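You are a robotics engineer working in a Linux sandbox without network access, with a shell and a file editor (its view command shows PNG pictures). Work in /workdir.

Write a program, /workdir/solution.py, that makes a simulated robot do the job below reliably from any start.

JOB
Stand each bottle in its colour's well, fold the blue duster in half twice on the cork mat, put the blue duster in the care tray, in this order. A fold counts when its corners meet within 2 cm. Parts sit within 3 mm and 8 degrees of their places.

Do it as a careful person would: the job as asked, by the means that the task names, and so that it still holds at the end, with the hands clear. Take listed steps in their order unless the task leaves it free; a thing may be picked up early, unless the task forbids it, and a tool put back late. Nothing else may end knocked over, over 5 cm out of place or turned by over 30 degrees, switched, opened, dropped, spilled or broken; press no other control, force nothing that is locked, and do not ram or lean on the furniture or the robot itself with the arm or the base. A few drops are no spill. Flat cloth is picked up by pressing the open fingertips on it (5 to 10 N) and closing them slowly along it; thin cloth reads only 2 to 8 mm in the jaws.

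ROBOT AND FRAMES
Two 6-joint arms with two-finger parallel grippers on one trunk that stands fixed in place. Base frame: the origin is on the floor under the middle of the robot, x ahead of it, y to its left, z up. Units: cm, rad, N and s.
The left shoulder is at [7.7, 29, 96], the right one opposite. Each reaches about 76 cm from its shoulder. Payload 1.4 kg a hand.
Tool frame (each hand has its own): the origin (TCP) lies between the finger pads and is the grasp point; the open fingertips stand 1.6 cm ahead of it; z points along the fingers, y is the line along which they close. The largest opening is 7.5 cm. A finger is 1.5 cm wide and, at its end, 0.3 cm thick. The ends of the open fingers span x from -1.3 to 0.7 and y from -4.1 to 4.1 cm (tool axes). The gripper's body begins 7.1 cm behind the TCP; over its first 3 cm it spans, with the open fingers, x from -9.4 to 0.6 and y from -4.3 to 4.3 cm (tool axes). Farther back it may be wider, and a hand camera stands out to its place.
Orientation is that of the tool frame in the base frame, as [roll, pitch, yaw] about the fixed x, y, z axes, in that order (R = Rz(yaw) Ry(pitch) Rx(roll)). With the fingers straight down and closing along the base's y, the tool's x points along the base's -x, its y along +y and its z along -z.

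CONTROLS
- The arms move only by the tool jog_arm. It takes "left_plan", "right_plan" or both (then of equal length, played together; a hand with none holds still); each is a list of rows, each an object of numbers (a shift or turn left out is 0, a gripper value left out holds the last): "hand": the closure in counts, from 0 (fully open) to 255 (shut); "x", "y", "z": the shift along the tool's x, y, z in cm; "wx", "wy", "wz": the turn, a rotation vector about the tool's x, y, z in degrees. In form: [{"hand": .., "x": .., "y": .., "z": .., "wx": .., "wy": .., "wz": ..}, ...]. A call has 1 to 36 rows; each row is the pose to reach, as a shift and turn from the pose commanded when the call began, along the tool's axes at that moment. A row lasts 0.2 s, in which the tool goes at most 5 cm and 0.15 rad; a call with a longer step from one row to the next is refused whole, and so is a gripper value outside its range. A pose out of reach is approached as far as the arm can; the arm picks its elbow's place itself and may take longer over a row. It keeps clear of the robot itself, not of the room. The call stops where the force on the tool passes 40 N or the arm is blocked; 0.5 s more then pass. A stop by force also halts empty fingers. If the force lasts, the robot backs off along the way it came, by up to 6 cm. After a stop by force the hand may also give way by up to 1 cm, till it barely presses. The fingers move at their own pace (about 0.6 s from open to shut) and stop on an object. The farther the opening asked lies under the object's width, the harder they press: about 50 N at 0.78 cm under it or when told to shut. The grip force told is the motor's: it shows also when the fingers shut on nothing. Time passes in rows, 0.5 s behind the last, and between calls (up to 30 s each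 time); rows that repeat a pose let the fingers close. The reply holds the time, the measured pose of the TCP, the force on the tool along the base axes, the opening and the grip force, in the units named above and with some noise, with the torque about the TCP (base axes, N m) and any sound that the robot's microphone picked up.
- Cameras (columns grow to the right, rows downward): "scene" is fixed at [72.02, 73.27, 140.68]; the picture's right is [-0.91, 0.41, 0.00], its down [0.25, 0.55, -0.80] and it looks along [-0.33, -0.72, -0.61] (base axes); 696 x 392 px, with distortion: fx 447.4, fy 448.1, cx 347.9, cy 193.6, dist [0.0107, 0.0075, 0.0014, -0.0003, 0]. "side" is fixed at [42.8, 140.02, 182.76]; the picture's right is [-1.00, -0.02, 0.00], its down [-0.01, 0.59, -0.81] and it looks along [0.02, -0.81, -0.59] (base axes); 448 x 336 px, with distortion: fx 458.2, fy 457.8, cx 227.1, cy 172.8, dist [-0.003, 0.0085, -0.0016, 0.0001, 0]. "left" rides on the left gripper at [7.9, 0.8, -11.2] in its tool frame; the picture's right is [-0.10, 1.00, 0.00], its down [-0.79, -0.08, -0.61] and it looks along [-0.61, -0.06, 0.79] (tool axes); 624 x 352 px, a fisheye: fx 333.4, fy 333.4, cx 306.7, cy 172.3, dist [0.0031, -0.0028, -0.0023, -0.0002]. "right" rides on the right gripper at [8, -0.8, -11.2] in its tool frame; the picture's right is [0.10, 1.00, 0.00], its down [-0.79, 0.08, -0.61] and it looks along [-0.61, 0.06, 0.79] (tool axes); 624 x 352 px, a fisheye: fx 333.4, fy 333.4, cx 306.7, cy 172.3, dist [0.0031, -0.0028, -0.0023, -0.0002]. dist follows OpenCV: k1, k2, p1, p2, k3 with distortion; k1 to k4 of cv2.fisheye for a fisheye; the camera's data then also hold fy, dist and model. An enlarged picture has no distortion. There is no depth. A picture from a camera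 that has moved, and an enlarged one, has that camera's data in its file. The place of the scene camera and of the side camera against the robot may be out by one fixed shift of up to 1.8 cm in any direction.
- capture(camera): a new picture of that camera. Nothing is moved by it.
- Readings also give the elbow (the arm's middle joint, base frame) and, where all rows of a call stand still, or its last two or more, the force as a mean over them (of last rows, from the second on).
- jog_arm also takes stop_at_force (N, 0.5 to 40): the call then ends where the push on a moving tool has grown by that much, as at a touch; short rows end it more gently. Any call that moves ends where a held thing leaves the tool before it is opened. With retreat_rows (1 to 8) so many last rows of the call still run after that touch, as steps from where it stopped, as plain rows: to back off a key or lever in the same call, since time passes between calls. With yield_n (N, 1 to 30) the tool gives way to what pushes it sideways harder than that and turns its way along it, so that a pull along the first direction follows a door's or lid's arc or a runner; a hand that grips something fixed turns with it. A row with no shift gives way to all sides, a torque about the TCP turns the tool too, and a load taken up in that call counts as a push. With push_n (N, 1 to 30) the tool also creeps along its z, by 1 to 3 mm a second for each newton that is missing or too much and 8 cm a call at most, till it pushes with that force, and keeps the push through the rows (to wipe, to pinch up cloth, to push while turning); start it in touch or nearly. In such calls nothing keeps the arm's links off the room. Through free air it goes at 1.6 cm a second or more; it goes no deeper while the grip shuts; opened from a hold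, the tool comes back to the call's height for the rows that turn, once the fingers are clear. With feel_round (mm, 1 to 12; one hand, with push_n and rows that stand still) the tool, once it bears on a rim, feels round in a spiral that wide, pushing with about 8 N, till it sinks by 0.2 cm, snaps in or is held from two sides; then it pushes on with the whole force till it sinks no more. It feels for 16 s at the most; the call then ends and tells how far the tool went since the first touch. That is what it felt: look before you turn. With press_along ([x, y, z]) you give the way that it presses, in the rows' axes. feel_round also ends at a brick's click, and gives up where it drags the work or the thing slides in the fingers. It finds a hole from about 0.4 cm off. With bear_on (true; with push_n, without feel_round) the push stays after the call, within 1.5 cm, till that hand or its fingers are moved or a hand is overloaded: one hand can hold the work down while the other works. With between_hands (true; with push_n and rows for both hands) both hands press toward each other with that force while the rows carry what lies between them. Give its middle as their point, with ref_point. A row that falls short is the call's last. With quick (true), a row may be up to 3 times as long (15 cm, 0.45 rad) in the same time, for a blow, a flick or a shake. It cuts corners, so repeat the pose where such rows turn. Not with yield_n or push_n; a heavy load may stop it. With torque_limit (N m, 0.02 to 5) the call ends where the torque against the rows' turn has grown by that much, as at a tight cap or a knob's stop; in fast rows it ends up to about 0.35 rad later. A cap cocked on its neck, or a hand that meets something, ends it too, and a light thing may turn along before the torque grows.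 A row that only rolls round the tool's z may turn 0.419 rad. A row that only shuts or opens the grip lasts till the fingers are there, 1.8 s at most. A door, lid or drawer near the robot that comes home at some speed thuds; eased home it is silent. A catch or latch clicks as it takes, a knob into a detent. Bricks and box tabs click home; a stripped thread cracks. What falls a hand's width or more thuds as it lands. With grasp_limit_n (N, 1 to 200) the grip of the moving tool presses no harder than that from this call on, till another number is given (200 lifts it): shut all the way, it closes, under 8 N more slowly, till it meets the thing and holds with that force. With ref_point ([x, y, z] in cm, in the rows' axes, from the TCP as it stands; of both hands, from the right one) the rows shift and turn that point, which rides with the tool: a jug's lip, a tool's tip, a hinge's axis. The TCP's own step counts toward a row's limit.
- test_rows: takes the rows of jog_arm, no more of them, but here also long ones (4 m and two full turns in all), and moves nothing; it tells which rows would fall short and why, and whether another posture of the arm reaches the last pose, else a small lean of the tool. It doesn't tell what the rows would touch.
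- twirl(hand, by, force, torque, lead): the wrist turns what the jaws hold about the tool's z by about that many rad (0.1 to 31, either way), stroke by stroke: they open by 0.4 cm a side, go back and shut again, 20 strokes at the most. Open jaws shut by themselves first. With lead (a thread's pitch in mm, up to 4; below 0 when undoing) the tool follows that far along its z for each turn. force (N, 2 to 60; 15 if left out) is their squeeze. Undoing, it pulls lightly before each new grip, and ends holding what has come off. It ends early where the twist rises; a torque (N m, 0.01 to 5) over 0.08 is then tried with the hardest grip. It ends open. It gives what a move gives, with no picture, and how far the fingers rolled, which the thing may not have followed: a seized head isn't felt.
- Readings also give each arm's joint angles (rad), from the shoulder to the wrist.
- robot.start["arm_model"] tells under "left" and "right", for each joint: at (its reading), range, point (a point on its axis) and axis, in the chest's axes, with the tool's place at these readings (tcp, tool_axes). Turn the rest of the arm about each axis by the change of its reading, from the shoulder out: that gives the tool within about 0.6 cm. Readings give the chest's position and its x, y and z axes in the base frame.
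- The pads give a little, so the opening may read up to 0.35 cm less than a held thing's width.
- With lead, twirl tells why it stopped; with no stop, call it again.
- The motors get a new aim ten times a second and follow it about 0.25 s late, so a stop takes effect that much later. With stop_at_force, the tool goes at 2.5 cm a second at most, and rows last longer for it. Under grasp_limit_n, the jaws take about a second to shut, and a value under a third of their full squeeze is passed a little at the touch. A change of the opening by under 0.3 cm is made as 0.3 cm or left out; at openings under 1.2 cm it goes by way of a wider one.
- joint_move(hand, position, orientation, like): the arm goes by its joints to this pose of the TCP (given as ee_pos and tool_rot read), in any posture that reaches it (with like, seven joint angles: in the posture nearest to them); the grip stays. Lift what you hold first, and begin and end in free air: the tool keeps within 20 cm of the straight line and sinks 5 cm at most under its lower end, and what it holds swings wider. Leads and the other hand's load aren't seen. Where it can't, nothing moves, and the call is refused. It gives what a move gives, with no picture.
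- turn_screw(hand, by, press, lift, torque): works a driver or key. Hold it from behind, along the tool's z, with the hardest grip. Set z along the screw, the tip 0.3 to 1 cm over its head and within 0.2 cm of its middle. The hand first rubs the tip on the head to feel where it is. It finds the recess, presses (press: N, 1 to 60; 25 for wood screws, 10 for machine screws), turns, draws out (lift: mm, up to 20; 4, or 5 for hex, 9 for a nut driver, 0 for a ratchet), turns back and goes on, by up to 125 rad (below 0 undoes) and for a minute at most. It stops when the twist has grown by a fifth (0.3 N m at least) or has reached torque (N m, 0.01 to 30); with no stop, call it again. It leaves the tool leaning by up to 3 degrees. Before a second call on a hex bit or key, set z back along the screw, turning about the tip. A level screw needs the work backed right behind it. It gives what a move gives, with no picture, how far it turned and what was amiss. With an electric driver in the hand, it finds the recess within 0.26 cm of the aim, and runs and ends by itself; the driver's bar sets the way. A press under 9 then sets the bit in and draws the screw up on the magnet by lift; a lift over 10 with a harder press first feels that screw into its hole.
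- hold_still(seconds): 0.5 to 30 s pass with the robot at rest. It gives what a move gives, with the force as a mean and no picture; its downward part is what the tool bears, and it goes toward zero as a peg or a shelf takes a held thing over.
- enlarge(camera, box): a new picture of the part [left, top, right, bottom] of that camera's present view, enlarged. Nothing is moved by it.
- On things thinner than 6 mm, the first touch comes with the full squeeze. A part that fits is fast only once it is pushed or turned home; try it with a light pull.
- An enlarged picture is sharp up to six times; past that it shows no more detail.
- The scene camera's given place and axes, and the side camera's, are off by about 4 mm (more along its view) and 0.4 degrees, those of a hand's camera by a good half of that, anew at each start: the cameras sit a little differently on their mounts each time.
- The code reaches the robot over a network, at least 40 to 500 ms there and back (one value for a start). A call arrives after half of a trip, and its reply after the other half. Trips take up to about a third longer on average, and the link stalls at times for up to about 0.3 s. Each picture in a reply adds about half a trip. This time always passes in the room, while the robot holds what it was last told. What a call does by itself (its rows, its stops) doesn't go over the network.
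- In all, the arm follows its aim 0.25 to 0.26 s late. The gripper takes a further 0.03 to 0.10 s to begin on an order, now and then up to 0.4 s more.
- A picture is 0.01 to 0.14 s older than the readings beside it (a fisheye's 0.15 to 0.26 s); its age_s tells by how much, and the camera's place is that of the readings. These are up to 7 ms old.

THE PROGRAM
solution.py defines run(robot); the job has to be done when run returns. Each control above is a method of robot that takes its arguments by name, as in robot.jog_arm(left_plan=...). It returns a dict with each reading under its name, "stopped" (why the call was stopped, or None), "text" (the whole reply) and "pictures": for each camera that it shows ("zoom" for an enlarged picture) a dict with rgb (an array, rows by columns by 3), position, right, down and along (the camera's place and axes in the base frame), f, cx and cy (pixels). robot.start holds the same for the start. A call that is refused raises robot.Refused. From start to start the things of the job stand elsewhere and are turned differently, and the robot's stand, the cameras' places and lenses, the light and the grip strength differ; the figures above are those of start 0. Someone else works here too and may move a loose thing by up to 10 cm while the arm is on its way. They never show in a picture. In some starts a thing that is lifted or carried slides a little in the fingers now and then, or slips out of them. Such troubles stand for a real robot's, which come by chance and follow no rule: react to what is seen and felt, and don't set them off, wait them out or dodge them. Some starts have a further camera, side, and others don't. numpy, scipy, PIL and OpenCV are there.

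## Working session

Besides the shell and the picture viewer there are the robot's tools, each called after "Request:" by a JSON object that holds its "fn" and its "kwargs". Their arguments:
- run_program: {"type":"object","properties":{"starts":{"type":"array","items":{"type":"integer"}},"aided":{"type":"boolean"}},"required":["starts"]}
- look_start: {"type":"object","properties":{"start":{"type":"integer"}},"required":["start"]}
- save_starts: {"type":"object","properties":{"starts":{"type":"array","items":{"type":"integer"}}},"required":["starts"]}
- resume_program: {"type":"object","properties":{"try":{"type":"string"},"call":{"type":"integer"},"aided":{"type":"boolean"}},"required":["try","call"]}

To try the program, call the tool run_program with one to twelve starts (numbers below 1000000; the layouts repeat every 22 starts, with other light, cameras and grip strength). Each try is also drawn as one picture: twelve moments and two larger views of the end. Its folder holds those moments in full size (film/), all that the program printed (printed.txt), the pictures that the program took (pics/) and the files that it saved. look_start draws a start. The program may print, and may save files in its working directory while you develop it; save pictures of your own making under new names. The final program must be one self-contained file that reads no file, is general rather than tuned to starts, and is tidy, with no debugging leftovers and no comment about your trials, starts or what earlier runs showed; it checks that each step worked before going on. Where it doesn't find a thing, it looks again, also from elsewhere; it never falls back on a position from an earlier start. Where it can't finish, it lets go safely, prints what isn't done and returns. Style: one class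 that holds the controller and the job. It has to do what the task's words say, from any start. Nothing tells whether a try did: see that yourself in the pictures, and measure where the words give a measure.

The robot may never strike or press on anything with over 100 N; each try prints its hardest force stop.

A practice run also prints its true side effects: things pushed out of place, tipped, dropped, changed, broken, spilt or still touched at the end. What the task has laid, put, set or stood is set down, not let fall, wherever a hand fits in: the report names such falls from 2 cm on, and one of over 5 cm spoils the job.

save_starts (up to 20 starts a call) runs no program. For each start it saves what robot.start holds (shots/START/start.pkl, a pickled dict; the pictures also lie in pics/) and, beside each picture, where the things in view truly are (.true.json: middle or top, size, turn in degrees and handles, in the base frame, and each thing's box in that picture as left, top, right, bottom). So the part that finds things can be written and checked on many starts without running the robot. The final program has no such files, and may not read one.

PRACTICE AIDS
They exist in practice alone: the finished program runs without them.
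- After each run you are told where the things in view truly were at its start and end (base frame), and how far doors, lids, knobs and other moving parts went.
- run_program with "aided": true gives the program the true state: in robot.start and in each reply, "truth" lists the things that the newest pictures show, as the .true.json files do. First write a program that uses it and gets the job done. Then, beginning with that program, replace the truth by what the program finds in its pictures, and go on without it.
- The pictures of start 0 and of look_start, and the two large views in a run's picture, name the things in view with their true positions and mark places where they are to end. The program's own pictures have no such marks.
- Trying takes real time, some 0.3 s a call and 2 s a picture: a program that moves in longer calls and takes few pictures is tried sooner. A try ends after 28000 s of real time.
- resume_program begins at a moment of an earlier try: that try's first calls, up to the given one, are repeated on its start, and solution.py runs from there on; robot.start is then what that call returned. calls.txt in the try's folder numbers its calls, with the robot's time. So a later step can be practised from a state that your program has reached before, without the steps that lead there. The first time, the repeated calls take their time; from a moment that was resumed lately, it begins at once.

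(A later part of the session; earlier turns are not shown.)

View /tmp/s.png

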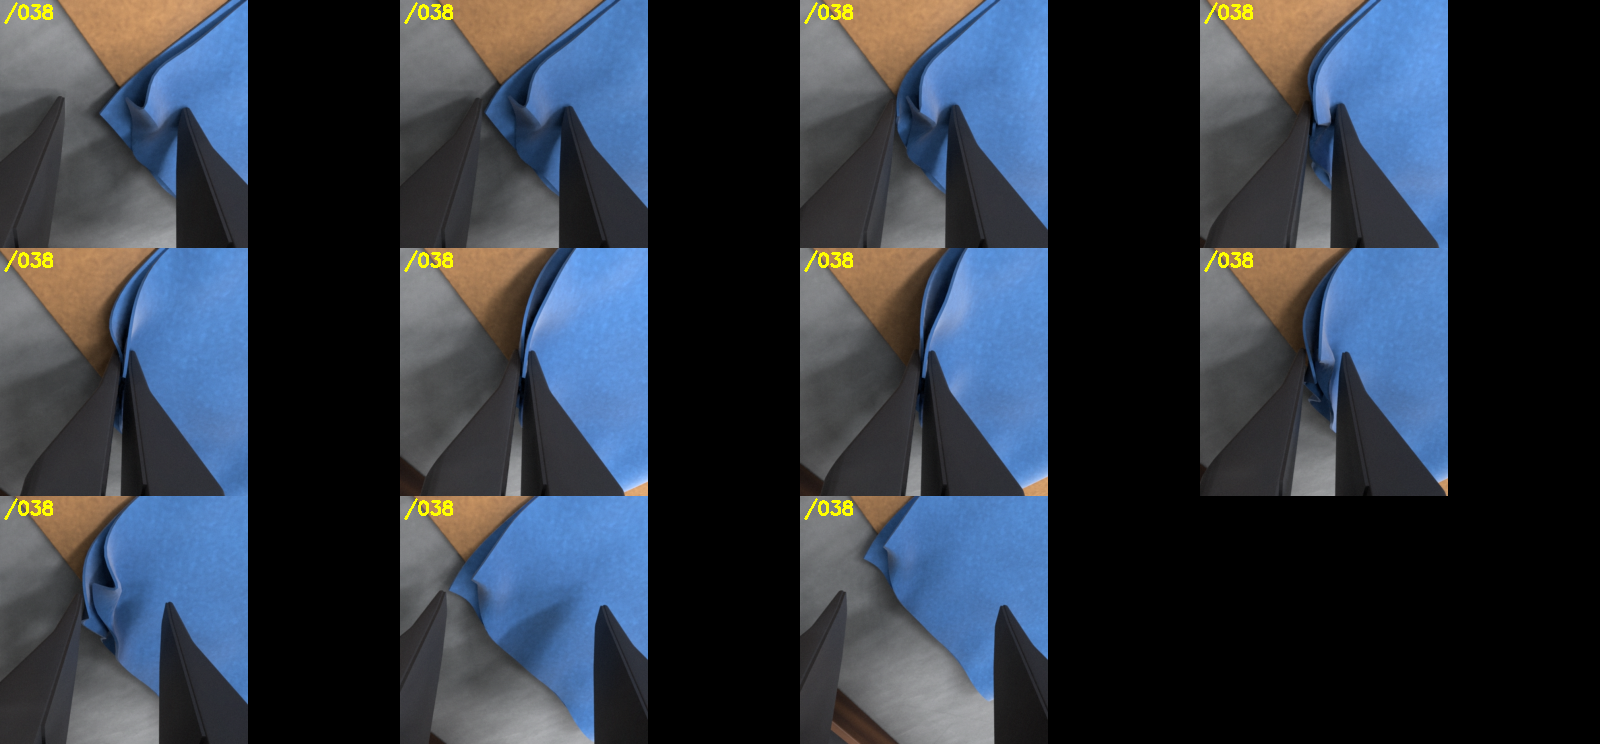

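```bash
cd /workdir; wc -l src/*; cat src/00_head.py src/10_geom.py src/30_ctl.py
```

```text
   65 src/00_head.py
  350 src/10_geom.py
  119 src/20_outline.py
  354 src/30_ctl.py
  226 src/40_bottles.py
  136 src/50_duster.py
    1 src/60_fold.py
 1251 total
"""Stand three bottles in their wells, fold the duster twice on the cork mat, put it in the tray.

Lengths are in cm and angles in rad unless a name says otherwise. All places are in a world
frame that is tied to the cork mat: its edges locate the fixed cameras and calibrate both arms.
"""
import itertools
import time
from types import SimpleNamespace

import cv2
import numpy as np
from scipy import ndimage
from scipy.optimize import least_squares
from scipy.spatial.transform import Rotation

HANDS = ("left", "right")
UP = np.array([0.0, 0.0, 1.0])
DOWN = np.diag([-1.0, 1.0, -1.0])
SQUARE = np.array([[-0.5, -0.5], [0.5, -0.5], [0.5, 0.5], [-0.5, 0.5]])

# The gripper.
FULL_OPENING = 7.5
FINGERTIP = np.array([0.2, 0.0, 1.6])
STEADYING_TIME = 0.35  # s: a hand camera's picture is older than the readings
# Balls (x, y, z, radius in tool axes) that hold the hand behind its fingers, camera included.
HAND_BALLS = np.array([
    [-2, -2.2, -8.6, 2.7], [-2, 2.2, -8.6, 2.7], [-7, -2.2, -8.6, 2.7], [-7, 2.2, -8.6, 2.7],
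    [-4.4, 0, -12.5, 3.8], [-4.4, 0, -17, 4.2], [-9, 0, -17, 3.8],
    [1.5, 0, -12, 1.1], [3.5, 0, -12, 1.1], [5.5, 0, -12, 1.1], [8.2, 0, -11.7, 2.0]])
# The same for one finger, with y counted from its pad.
FINGER_BALLS = np.array([[0, 0.2, 0.9, 0.7], [-0.8, 0.4, -1, 1.1], [-1.8, 0.7, -3.2, 1.6],
                         [-2.5, 1.0, -5.6, 2.1], [-6, 1.0, -5.8, 2.0]])

# How far out from a shoulder and how far up a hand camera meets the shelf and the arm's column.
SHELF_CORNER, COLUMN_CORNER = (12.0, -7.0), (8.0, 9.0)

HANDS_APART = 2.5
WRIST_GIVE = 0.001  # rad for each N cm on the wrist's pitch joint

# Sizes of the things of the job.
MAT_SIDE, MAT_THICKNESS = 42.0, 0.3
COLOURS = ("red", "yellow", "green")
BOTTLE_RADIUS, BOTTLE_HEIGHT, LABEL_SPAN = 1.78, 10.8, (2.5, 7.5)
CAP_RADIUS, CAP_SPAN = 1.04, (8.95, 10.75)
RING_RADII = 2.07, 2.8
TRAY_SIZE, TRAY_HEIGHT, TRAY_FLOOR = np.array([29.6, 23.6]), 3.0, 0.6
WELLS_FROM_TRAY_MIDDLE, WELLS_FROM_TRAY_BED = 11.6, 14.6

# How a bottle is handled: height of the grip on it, opening of the fingers, their force in N,
# the hand's distance for a last look, and the lift that clears the tray's rim.
BOTTLE_GRASP_HEIGHT, BOTTLE_OPENING, BOTTLE_GRIP, STAND_OFF, CARRY_HEIGHT = 5.8, 6.0, 40, 8.5, 4.5

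# The duster's side, the cells of its map, and the push in N for a pinch.
DUSTER_SIDE, MAP_STEP, REACH = 29.7, 0.2, 67.0

# Spread of an arm's errors: joint offsets, sag of three joints, base shift, base turn,
# shift and turn of the hand camera on its mount.
ARM_SPREAD = np.r_[[0.035] * 6, [0.01] * 3, [2.0] * 3, [0.015] * 3, [0.2] * 3, [0.005] * 3]
CAMERA_SPREAD = np.r_[[1.0] * 3, [0.007] * 3]


class Unfinished(Exception):
    """A step of the job could not be done."""


# ---------------------------------------------------------------- geometry

def norm(v):
    return np.linalg.norm(v, axis=-1)


def unit(v):
    v = np.asarray(v, float)
    return v / (norm(v)[..., None] + 1e-12)


def turn(vector):
    """Rotation matrix of a rotation vector."""
    return cv2.Rodrigues(np.asarray(vector, float))[0]


def turn_vector(matrix):
    return Rotation.from_matrix(matrix).as_rotvec()


def wrap(angle, period=2 * np.pi):
    return (angle + period / 2) % period - period / 2


def bearing(v):
    return np.arctan2(v[1], v[0])


def direction(angle):
    return np.array([np.cos(angle), np.sin(angle)])


def across(v):
    """A plane vector turned a quarter to the left."""
    return np.stack([-v[..., 1], v[..., 0]], -1)


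def at_height(xy, z):
    xy = np.asarray(xy, float)[..., :2]
    return np.concatenate([xy, np.broadcast_to(z, xy.shape[:-1])[..., None]], -1)


def rectangle(centre, yaw, size):
    """Corners of a rectangle in the plane, counter-clockwise."""
    return centre[:2] + (SQUARE * size) @ turn(UP * yaw)[:2, :2].T


def tool_axes(heading, tilt, roll=0.0):
    """Fingers leaning by `tilt` from straight down toward `heading`, rolled about themselves."""
    return turn(UP * heading) @ turn([0, -tilt, 0]) @ DOWN @ turn(UP * roll)


def stance_axes(stance):
    """Tool axes of a stance: the lean of the fingers along x and y, and the way the hand faces."""
    return turn([stance[1], -stance[0], 0]) @ turn(UP * stance[2]) @ DOWN


def stance_of(axes):
    lean = unit(axes[:2, 2]) * np.arccos(np.clip(-axes[2, 2], -1, 1))
    return np.r_[lean, bearing(turn([-lean[1], lean[0], 0]) @ -axes[:, 0])]


def upright(facing, lean=0.0):
    """The stance with both fingertips level that faces this way and leans that way too."""
    return np.r_[lean * direction(facing), facing]


def gaps_between(first, second):
    """For each ball of one body, its least gap to the balls of another."""
    return (norm(first[0][:, None] - second[0]) - second[1]).min(1) - first[1]


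def make_row(shift=(0, 0, 0), spin=(0, 0, 0), opening=None):
    row = dict(zip(("x", "y", "z", "wx", "wy", "wz"), np.r_[shift, np.degrees(spin)].tolist()))
    if opening is not None:
        row["hand"] = int(round(255 * (1 - opening / FULL_OPENING)))
    return row


# ---------------------------------------------------------------- kinematics

def arm_geometry(model, chest):
    """Link lengths and joint conventions of an arm, from the robot's own model."""
    used = [0, 1, 3, 4, 5, 6]
    point, axis = np.array(model["point"])[used] + chest, unit(np.array(model["axis"])[used])
    tcp, axes = np.array(model["tcp"]) + chest, np.array(model["tool_axes"]).T
    wrist = point[4] + axis[4] * ((point[5] - point[4]) @ axis[4])
    arm = SimpleNamespace(
        point=point, axis=axis, tcp=tcp, axes=Rotation.from_matrix(axes).as_matrix(),
        at=np.array(model["at"])[used], range=np.array(model["range"])[used],
        base=at_height(point[0], point[1, 2]), shoulder=norm(point[1, :2] - point[0, :2]),
        links=norm(np.diff([*point[1:4], wrist], axis=0)), hand=axes.T @ (tcp - wrist))
    arm.sign = np.sign([axis[0, 2], 1, 1, 1, axis[4] @ np.cross(axes[:, 2], axis[1]),
                        axis[5] @ axes[:, 2]])
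    arm.zero = arm.at - arm.sign * link_angles(arm, tcp, axes)[0]
    return arm


def link_angles(arm, position, axes):
    """Closed-form angles of the six links for a tool pose, and the reach that is left."""
    upper, fore, last = arm.links
    wrist = position - axes @ arm.hand - arm.base
    heading = bearing(wrist)
    cos, sin = np.cos(heading), np.sin(heading)
    x, z = (np.array([[cos, sin, 0], [-sin, cos, 0], [0, 0, 1]]) @ axes).T[::2]
    pitch = np.arctan2(z[0], z[2]) % (2 * np.pi)
    out = np.hypot(*wrist[:2]) - arm.shoulder - last * np.sin(pitch)
    rise = wrist[2] - last * np.cos(pitch)
    span = np.hypot(out, rise)
    elbow = np.arccos(np.clip((span ** 2 - upper ** 2 - fore ** 2) / (2 * upper * fore), -1, 1))
    shoulder = np.arctan2(out, rise) - np.arctan2(fore * np.sin(elbow),
                                                  upper + fore * np.cos(elbow))
    roll = np.arctan2(-x[1], (x[0] * z[2] - x[2] * z[0]))
    angles = [heading, shoulder, elbow, pitch - shoulder - elbow,
              np.arcsin(np.clip(z[1], -1, 1)), -roll]
    return np.array(angles), upper + fore - span


def inverse(arm, position, axes):
    """Joint readings for a tool pose, and how far they stay from each limit (below 0: beyond)."""
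    angles, reach = link_angles(arm, position, axes)
    joints = arm.zero + arm.sign * angles
    return joints, np.append(np.minimum(joints - arm.range[:, 0], arm.range[:, 1] - joints), reach / 8)


def forward(arm, joints):
    """Tool position and axes for joint readings, and a point on each joint's axis."""
    axes, shift, points = np.eye(3), np.zeros(3), []
    for point, axis, angle in zip(arm.point, arm.axis, joints - arm.at):
        points.append(axes @ point + shift)
        axes = axes @ turn(axis * angle)
        shift = points[-1] - axes @ point
    return axes @ arm.tcp + shift, axes @ arm.axes, np.array(points)


def true_pose(arm, error, position, axes):
    """Where the tool really is when it reads this pose."""
    joints = inverse(arm, position, axes)[0]
    read_position, read_axes, points = forward(arm, joints)
    lever = (points[4, :2] - points[1:4, :2]) @ unit(points[4, :2] - arm.base[:2])
    sag = np.r_[0, error[6:9] * lever / [40, 25, 7], 0, 0]
    bent_position, bent_axes, _ = forward(arm, joints + error[:6] + sag)
    lean = turn(error[12:15])
    position = bent_position + position - read_position
    return (arm.base + error[9:12] + lean @ (position - arm.base),
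            lean @ bent_axes @ read_axes.T @ axes)


def read_pose(arm, error, position, axes):
    """The pose that the tool reads when it really is at this one."""
    guess = position, axes
    for _ in range(3):
        real = true_pose(arm, error, *guess)
        guess = guess[0] + position - real[0], axes @ real[1].T @ guess[1]
    return guess


# ---------------------------------------------------------------- pictures

def project(view, points):
    """Pixels of world points; those behind the camera come out far off the picture."""
    local = (np.asarray(points, float) - view.position) @ view.axes
    k = view.dist
    if view.fisheye:
        radius = norm(local[..., :2]) + 1e-9
        angle = np.arctan2(radius, local[..., 2])
        flat = local[..., :2] * (angle * np.polyval([*k[3::-1], 1], angle ** 2) / radius)[..., None]
    else:
        x, y = np.moveaxis(local[..., :2] / np.maximum(local[..., 2:], 1e-3), -1, 0).clip(-3, 3)
        square = x * x + y * y
        gain = np.polyval([k[4], k[1], k[0], 1], square)
        flat = np.stack([x * gain + 2 * k[2] * x * y + k[3] * (square + 2 * x * x),
                         y * gain + 2 * k[3] * x * y + k[2] * (square + 2 * y * y)], -1)
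    return np.where(local[..., 2:] > 0.1, flat * view.focal + view.centre, -1e4)


def sight_lines(view, pixels):
    """Unit rays through pixels, in the camera's own axes."""
    flat = ((np.asarray(pixels, float) - view.centre) / view.focal).reshape(-1, 1, 2)
    undistort = cv2.fisheye.undistortPoints if view.fisheye else cv2.undistortPoints
    return unit(at_height(undistort(flat, np.eye(3), view.dist)[:, 0], 1.0))


def back_project(view, pixels, z):
    """World points at height z that are seen at these pixels."""
    rays = sight_lines(view, pixels) @ view.axes.T
    return view.position + rays * ((z - view.position[2]) / rays[:, 2])[:, None]


def sample(image, pixels):
    """Values of a float picture at a grid of pixels; NaN outside it."""
    return cv2.remap(image, pixels.astype(np.float32), None, cv2.INTER_LINEAR,
                     borderMode=cv2.BORDER_CONSTANT, borderValue=(np.nan,) * 3)


def plane_grid(centre, half, step):
    """World x, y of the cells of a square map; the column is x and the row is y."""
    ticks = np.arange(-half, half + step / 2, step)
    return np.stack(np.meshgrid(ticks, ticks), -1) + centre[:2]


def warmth(rgb):
    """High for cork, about zero for the bench, and well below zero for the duster."""
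    return (rgb[..., 0] - rgb[..., 2]) / (rgb.sum(-1) + 12)


def shows_colour(rgb, colour):
    """Which values of a white-balanced picture have this colour."""
    rgb = np.nan_to_num(rgb)
    top = rgb.max(-1) + 4
    redder, greener = (rgb[..., 0] - rgb[..., 1]) / top, (rgb[..., 1] - rgb[..., 2]) / top
    if colour == "red":
        return (redder - greener > 0.33) & (top > 35)
    if colour == "yellow":
        return (greener > 0.35) & (redder > 0.05) & (redder < greener - 0.1) & (top > 60)
    return (redder < -0.15) & (greener > 0.15) & (top > 30)


def bottle_rim(view, foot, axis):
    """Points on the outline of a bottle's foot, label and cap in a picture, and points inside."""
    offset = view.position - foot
    toward = unit(offset - axis * (offset @ axis))
    side = np.cross(axis, toward)
    rim, inside = [], []
    for radius, (low, high) in ((BOTTLE_RADIUS - 0.02, (0.1, LABEL_SPAN[0])),
                                (BOTTLE_RADIUS, LABEL_SPAN), (CAP_RADIUS, CAP_SPAN)):
        def surface(angle, z):
            return foot + z * axis + radius * (np.cos(angle) * toward + np.sin(angle) * side)

        top_shows = radius == CAP_RADIUS and offset @ axis > high
        for angle in np.linspace(-0.9, 0.9, 7):
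            for point, inward in ((surface(angle, low), axis),
                                  (surface(angle + np.pi * top_shows, high), -axis)):
                rim.append(point)
                inside.append(point + 0.1 * inward)
        grazing = np.arccos(min(radius / (offset @ toward), 1))
        for sign, z in itertools.product((-1, 1), np.arange(low + 0.3, high, 0.4)):
            rim.append(surface(sign * grazing, z))
            inside.append(rim[-1] - 0.1 * sign * side)
    return np.array(rim), np.array(inside)


def ring_rim(view, centre, axis):
    """Points on both rims of a well's ring, and points inside its colour."""
    spokes = at_height(direction(np.arange(0, 2 * np.pi, 0.13)).T, 0)
    inner, outer = RING_RADII
    return (centre + np.r_[inner * spokes, outer * spokes],
            centre + np.r_[(inner + 0.1) * spokes, (outer - 0.1) * spokes])


def blank_out(view, points):
    """Mark the part of a picture that lies between these points as unknown."""
    pixels = project(view, points.reshape(-1, 3))
    pixels = pixels[pixels[:, 0] > -1e3]
    if len(pixels) > 2:
        cv2.fillConvexPoly(view.rgb, cv2.convexHull(pixels.round().astype(np.int32)), (np.nan,) * 3)


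def fit_rims(colour, views, rims, origin, axis, spread):
    """Fit a bottle or a ring to pictures; `spread` is the doubt in x, y, z and its lean.

    Returns its origin, its axis and the share of its rims that fits."""
    def placed(x):
        spin, pivot = turn(np.r_[x[3:] * spread[3], 0]), BOTTLE_GRASP_HEIGHT * axis
        return origin + x[:3] * spread[:3] + pivot - spin @ pivot, spin

    def misfit(x):
        base, spin = placed(x)
        return np.concatenate([x] + [
            np.arcsinh(((project(view, base + rim @ spin.T) - pixels) * inward).sum(1) / 0.7)
            for view, rim, pixels, inward in seen])

    x = np.zeros(5)
    for reach, sought in ((0.9, colour), (0.5, colour), (0.4, None), (0.25, None), (0.15, None)):
        base, spin = placed(x)
        seen, count = [], 0
        for view in views:
            rim, inside = rims(view, base, spin @ axis)
            pixels_per_cm = view.focal[0] / norm(view.position - rim.mean(0))
            found, pixels, inward = rim_edges(view, sought, rim, inside,
                                              max(2.0, reach * pixels_per_cm))
            seen.append((view, (rim[found] - base) @ spin, pixels[found], inward[found]))
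            count += len(rim)
        fit = least_squares(misfit, x, max_nfev=15)
        x = fit.x
    base, spin = placed(x)
    return base, spin @ axis, (abs(fit.fun[5:]) < 1.5).sum() / count
< truncated lines 362-490 >
...     self.mat = at_height(grid.reshape(-1, 2)[score.argmax()], z)
                    self.mat_yaw = yaw
        for reach in (14, 6, 3):
            self.fit_mat(reach)
        self.bench, self.duster_place = self.mat[2] - MAT_THICKNESS, self.mat[:2]

    def balance(self, view):
        """Set a camera's colour gains so that the bench round the mat comes out mid grey."""
        corners = rectangle(self.mat, self.mat_yaw, MAT_SIDE + 4)
        band = np.linspace(corners, np.roll(corners, 1, 0), 40)
        values = np.nan_to_num(sample(view.rgb, project(view, at_height(band, self.bench))))
        values = values[(abs(warmth(values)) < 0.13) & (values.sum(-1) > 150)]
        if len(values) > 10:
            gain = (125 / np.median(values, 0)).astype(np.float32)
            self.gains[view.name] *= gain
            view.rgb *= gain

    def look(self, name):
        """A new picture; one from a hand also refines that arm's calibration."""
        if name in HANDS:
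            time.sleep(STEADYING_TIME)
        view = self.make_view(name, self.robot.capture(camera=name)["pictures"][name])
        if name in HANDS:
            self.calibrate(view)
        self.views[name] = view
        return view

    def look_closer(self, name, points):
        """An enlarged picture that holds these points, as far as the camera sees them."""
        size = self.views[name].rgb.shape[1::-1]
        pixels = project(self.views[name], points).reshape(-1, 2)
        low, high = np.clip([pixels.min(0), pixels.max(0)], 0, size)
        if (high - low).min() < 12:
            return self.look(name)
        reply = self.robot.enlarge(camera=name, box=[int(edge) for edge in (*low, *high)])
        return self.make_view(name, reply["pictures"]["zoom"])

    def fit_mat(self, reach):
        middle, yaw = self.mat, self.mat_yaw
        seen = {name: mat_edge_rays(self.views[name], self.mat_corners(), reach)
                for name in self.fixed}
        seen = {name: edges for name, edges in seen.items() if edges}
        if not seen:
            raise Unfinished("the cork mat was not found")

        def misfit(x):
            parts = [x[4:] / np.tile(CAMERA_SPREAD, len(seen))]
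            for error, (name, (rays, ends)) in zip(x[4:].reshape(-1, 6), seen.items()):
                moved = (ends - middle) @ turn(UP * x[3]).T + middle + x[:3]
                miss = edge_misfit(*self.camera_pose(self.views[name], error), rays, moved)
                parts.append(np.arcsinh(miss / 0.5))
            return np.concatenate(parts)

        start = np.concatenate([np.zeros(4)] + [self.errors[name] for name in seen])
        x = least_squares(misfit, start, x_scale="jac").x
        self.mat, self.mat_yaw = middle + x[:3], yaw + x[3]
        for error, name in zip(x[4:].reshape(-1, 6), seen):
            self.errors[name] = error
            self.locate(self.views[name])

    def calibrate(self, view):
        """Refine an arm's errors by the mat's edges in one more picture of its camera."""
        hand, seen = view.name, self.edges_seen[view.name]

        def misfit(x, pictures):
            error = x * ARM_SPREAD
            return np.concatenate([x] + [
                np.arcsinh(edge_misfit(*self.camera_pose(v, error), *edges)) * 3 / len(edges[0]) ** 0.5
                for v, edges in pictures])

        seen[:] = seen[:4] + seen[4:][-6:]
        for reach in (36, 12, 4) if not seen else (16, 5) if len(seen) < 4 else (6,):
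            edges = mat_edge_rays(view, self.mat_corners(), reach)
            if edges is None:
                return
            fit = least_squares(misfit, self.errors[hand] / ARM_SPREAD,
                                args=(seen + [(view, edges)],), max_nfev=12)
            self.errors[hand] = fit.x * ARM_SPREAD
            self.locate(view)
        seen.append((view, edges))

    # ------------------------------------------------------------ moving

    def reading(self, hand):
        return (np.array(self.state[hand + "_ee_pos"], float),
                Rotation.from_euler("xyz", self.state[hand + "_tool_rot"]).as_matrix())

    def pose(self, hand):
        return true_pose(self.arms[hand], self.errors[hand], *self.reading(hand))

    def opening(self, hand):
        return self.state[hand + "_gripper_width"]

    def jog(self, plans, **options):
        self.state = self.robot.jog_arm(**{h + "_plan": rows for h, rows in plans.items()}, **options)
        return self.state["stopped"] or ("out of reach" if "out of reach" in self.state["text"] else None)

    def move(self, paths, speed=4.0, opening=None, **options):
        """Lead hands in step along straight lines through world poses, `speed` cm a row.

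        Returns why the robot stopped early, or None."""
        begin = {hand: self.reading(hand) for hand in paths}
        track = {hand: [begin[hand]] for hand in paths}
        for goals in zip(*paths.values()):
            legs = {}
            for hand, goal in zip(paths, goals):
                position, axes = read_pose(self.arms[hand], self.errors[hand], *goal)
                start = track[hand][-1]
                legs[hand] = start, position - start[0], turn_vector(start[1].T @ axes)
            count = int(max(max(norm(shift) / speed, norm(spin) / 0.14)
                            for _, shift, spin in legs.values())) + 1
            for hand, (start, shift, spin) in legs.items():
                track[hand] += [(start[0] + shift * part, start[1] @ turn(spin * part))
                                for part in np.arange(1, count + 1) / count]
        for first in range(0, len(track[hand]) - 1, 36):
            plans = {}
            for hand, poses in track.items():
                origin, axes = poses[first]
                plans[hand] = [make_row(axes.T @ (p - origin), turn_vector(axes.T @ r), opening)
                               for p, r in poses[first + 1:first + 37]]
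            if stopped := self.jog(plans, **options):
                return stopped
        return None

    def shift(self, hand, by, **options):
        position, axes = self.pose(hand)
        return self.move({hand: [(position + by, axes)]}, **options)

    def settle(self, goals, within=0.12):
        """Work off what the soft joints leave of the way to these poses."""
        for _ in range(4):
            off = {hand: [goal] for hand, goal in goals.items()
                   if norm(self.pose(hand)[0] - goal[0]) > within}
            if not off or self.move(off):
                return

    def set_fingers(self, hands, opening, **options):
        return self.jog({hand: [make_row(opening=opening)] for hand in hands}, **options)

    def margins(self, hand, pose):
        """How far a world pose stays from the arm's limits and its camera from the robot's body."""
        arm, error = self.arms[hand], self.errors[hand]
        real = true_pose(arm, error, *pose)
        position, axes = 2 * pose[0] - real[0], pose[1] @ real[1].T @ pose[1]
        camera = position + axes @ HAND_BALLS[-1, :3] - arm.base
        shelf = max(camera[0] - SHELF_CORNER[0], camera[2] - SHELF_CORNER[1])
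        column = max(norm(camera[:2]) - COLUMN_CORNER[0], camera[2] - COLUMN_CORNER[1])
        return np.append(inverse(arm, position, axes)[1], [shelf / 8, column / 8])

    def margin(self, hand, pose):
        return self.margins(hand, pose).min()

    def outward(self, hand, point):
        return bearing(point[:2] - self.arms[hand].base[:2])

    def reachable(self, hand, position, tilt=0.3, roll=0.0, heading=None):
        """The pose at this place whose lean is nearest to `tilt` and well within reach."""
        heading = self.outward(hand, position) if heading is None else heading
        poses = [(np.asarray(position, float), tool_axes(heading, lean, roll))
                 for lean in sorted(np.arange(0, 1.7, 0.06), key=lambda lean: abs(lean - tilt))]
        return max(poses, key=lambda pose: min(self.margin(hand, pose), 0.14))

    def body(self, hand, pose, opening):
        """Centres and radii of balls that hold the fingers, the hand and the forearm."""
        finger = FINGER_BALLS + [0, opening / 2, 0, 0]
        balls = np.r_[finger, finger * [1, -1, 1, 1], HAND_BALLS]
        arm = self.arms[hand]
        points = forward(arm, inverse(arm, *pose)[0])[2]
        return (np.r_[pose[0] + balls[:, :3] @ pose[1].T, np.linspace(points[3], points[2], 5)],
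                np.r_[balls[:, 3], [4.5] * 5])

    def clearance(self, centres, radii, ignore=None):
        """Least gap between balls and the bench, the tray and the bottles."""
        gaps = [centres[:, 2] - self.bench]
        if self.tray is not None:
            local = abs((centres[:, :2] - self.tray.middle) @ turn(UP * self.tray.yaw)[:2, :2])
            gaps.append(norm(np.maximum(np.c_[local - TRAY_SIZE / 2, gaps[0] - TRAY_HEIGHT], 0)))
        for colour, foot in self.bottles.items():
            if colour != ignore:
                aside, above = norm(centres[:, :2] - foot[:2]), centres[:, 2] - foot[2]
                for radius, top in ((BOTTLE_RADIUS, CAP_SPAN[0]), (CAP_RADIUS, CAP_SPAN[1])):
                    gaps.append(norm(np.maximum(np.c_[aside - radius, above - top], 0)))
        return (np.min(gaps, 0) - radii).min()

    def stances_for(self, tips, wishes, start=None, level=(), opening=2.0):
        """Stances near to those wished that put hands' fingertips at points, within reach and
        clear of each other and the room, and what they lack of that (0 if nothing).

        A hand without a point stays where it is. A `level` one has both fingertips equally high."""
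        still = [self.body(h, self.pose(h), self.opening(h)) for h in HANDS if h not in tips]

        def misfit(x):
            soft, hard, bodies = [], [], list(still)
            for (hand, tip), stance in zip(tips.items(), x.reshape(-1, 3)):
                pose = self.tip_pose(tip, stance)
                bodies.append(self.body(hand, pose, opening))
                soft += [*(stance - wishes[hand]), 20 * (hand in level) * pose[1][2, 1]]
                hard += [*(25 * (0.1 - self.margins(hand, pose))),
                         1.2 - self.clearance(bodies[-1][0][10:], bodies[-1][1][10:])]
            hard += [*(HANDS_APART - gaps_between(*bodies))]
            return np.concatenate([soft, np.maximum(hard, 0)])

        guesses = [[start[hand]] if start else
                   [wishes[hand] + np.r_[lean * direction(self.outward(hand, tip)), 0] for lean in (0, 0.7)]
                   for hand, tip in tips.items()]
        fit = min((least_squares(misfit, np.concatenate(guess), x_scale=0.3, ftol=1e-3, xtol=1e-3, max_nfev=30)
                   for guess in itertools.product(*guesses)), key=lambda fit: fit.cost)
        return dict(zip(tips, fit.x.reshape(-1, 3))), fit.fun[4 * len(tips):].max()

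    @staticmethod
    def tip_pose(tip, stance):
        axes = stance_axes(stance)
        return tip - axes @ FINGERTIP, axes

    def tip(self, hand):
        position, axes = self.pose(hand)
        return position + axes @ FINGERTIP

    def stance(self, hand):
        position, axes = self.pose(hand)
        stance, outward = stance_of(axes), self.outward(hand, position)
        return np.r_[stance[:2], outward + wrap(stance[2] - outward)]

    def lead(self, ways, wishes=None, speed=3.5, **options):
        """Lead fingertips in step along straight lines through points, while the hands turn
        evenly into the stances wished."""
        first = {hand: self.stance(hand) for hand in ways}
        wishes = wishes or {hand: upright(stance[2]) for hand, stance in first.items()}
        points = np.array([[self.tip(hand), *way] for hand, way in ways.items()])
        turns = max(norm(wishes[hand] - first[hand]) for hand in ways)
        lengths = norm(np.diff(points, axis=1)).max(0) + 0.01
        counts = (lengths * max(1 / 7, turns / lengths.sum() / 0.5)).astype(int) + 1
        steps = np.concatenate([np.linspace(points[:, k], points[:, k + 1], count + 1)[1:]
                                for k, count in enumerate(counts)])
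        stances, paths = first, {hand: [] for hand in ways}
        for k, step in enumerate(steps):
            left = 1 - (k + 1) / len(steps)
            tips = dict(zip(ways, step))
            stances = self.stances_for(tips, {h: wishes[h] + left * (first[h] - wishes[h]) for h in ways},
                                       stances)[0]
            for hand in ways:
                paths[hand].append(self.tip_pose(tips[hand], stances[hand]))
        return self.move(paths, speed=speed, **options)

    def joint_path(self, hand, start, goal):
        """Poses along an even turn of all joints, arched upward as far as the way needs."""
        arm = self.arms[hand]
        first, last = inverse(arm, *start)[0], inverse(arm, *goal)[0]
        parts = np.linspace(0, 1, 13)[1:-1]
        enough = min(3.0, *(self.clearance(*self.body(hand, pose, 5)) for pose in (start, goal)))
        for lift in (0, 0.12, 0.25, 0.4, 0.55):
            joints = first + parts[:, None] * (last - first)
            joints[:, 1] -= lift * np.sin(np.pi * parts) ** 0.5
            path = [forward(arm, angles)[:2] for angles in joints]
            if min(self.clearance(*self.body(hand, pose, 5)) for pose in path) > enough - 0.3:
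                break
        return path

    def travel(self, goals, opening=None):
        """Move hands through free air to these poses."""
        paths = {hand: self.joint_path(hand, self.pose(hand), goal) for hand, goal in goals.items()}
        length = max(norm(self.pose(h)[0] - goal[0]) + 30 * norm(turn_vector(self.pose(h)[1].T @ goal[1]))
                     for h, goal in goals.items())
        every = 6 if length < 20 else 3 if length < 60 else 2
        return self.move({hand: paths[hand][every - 1::every] + [goals[hand]] for hand in goals},
                         speed=4.8, opening=opening)

    def lookout(self, hand, heading, out=22.0, height=23.0):
        """A pose near the shoulder from which the hand's camera overlooks the bench."""
        place = self.arms[hand].base[:2] + out * direction(heading)
        return self.reachable(hand, at_height(place, self.bench + height), 0.0)

    def get_bearings(self):
        """Find the mat and calibrate the cameras and the arms by it."""
        self.find_mat()
        for hand in HANDS:
            self.calibrate(self.views[hand])
        for view in self.views.values():
            self.balance(view)
        toward = {hand: self.outward(hand, self.mat) for hand in HANDS}
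        for left, right in (((toward["left"] - 0.2, 33, 17), (toward["right"] - 0.25, 36, 21)),
                            ((toward["left"] + 0.3, 22, 23), (toward["right"] - 0.5, 22, 23))):
            self.travel({"left": self.lookout("left", *left), "right": self.lookout("right", *right)})
            for hand in HANDS:
                self.look(hand)

    def note(self, *values):
        pass
```

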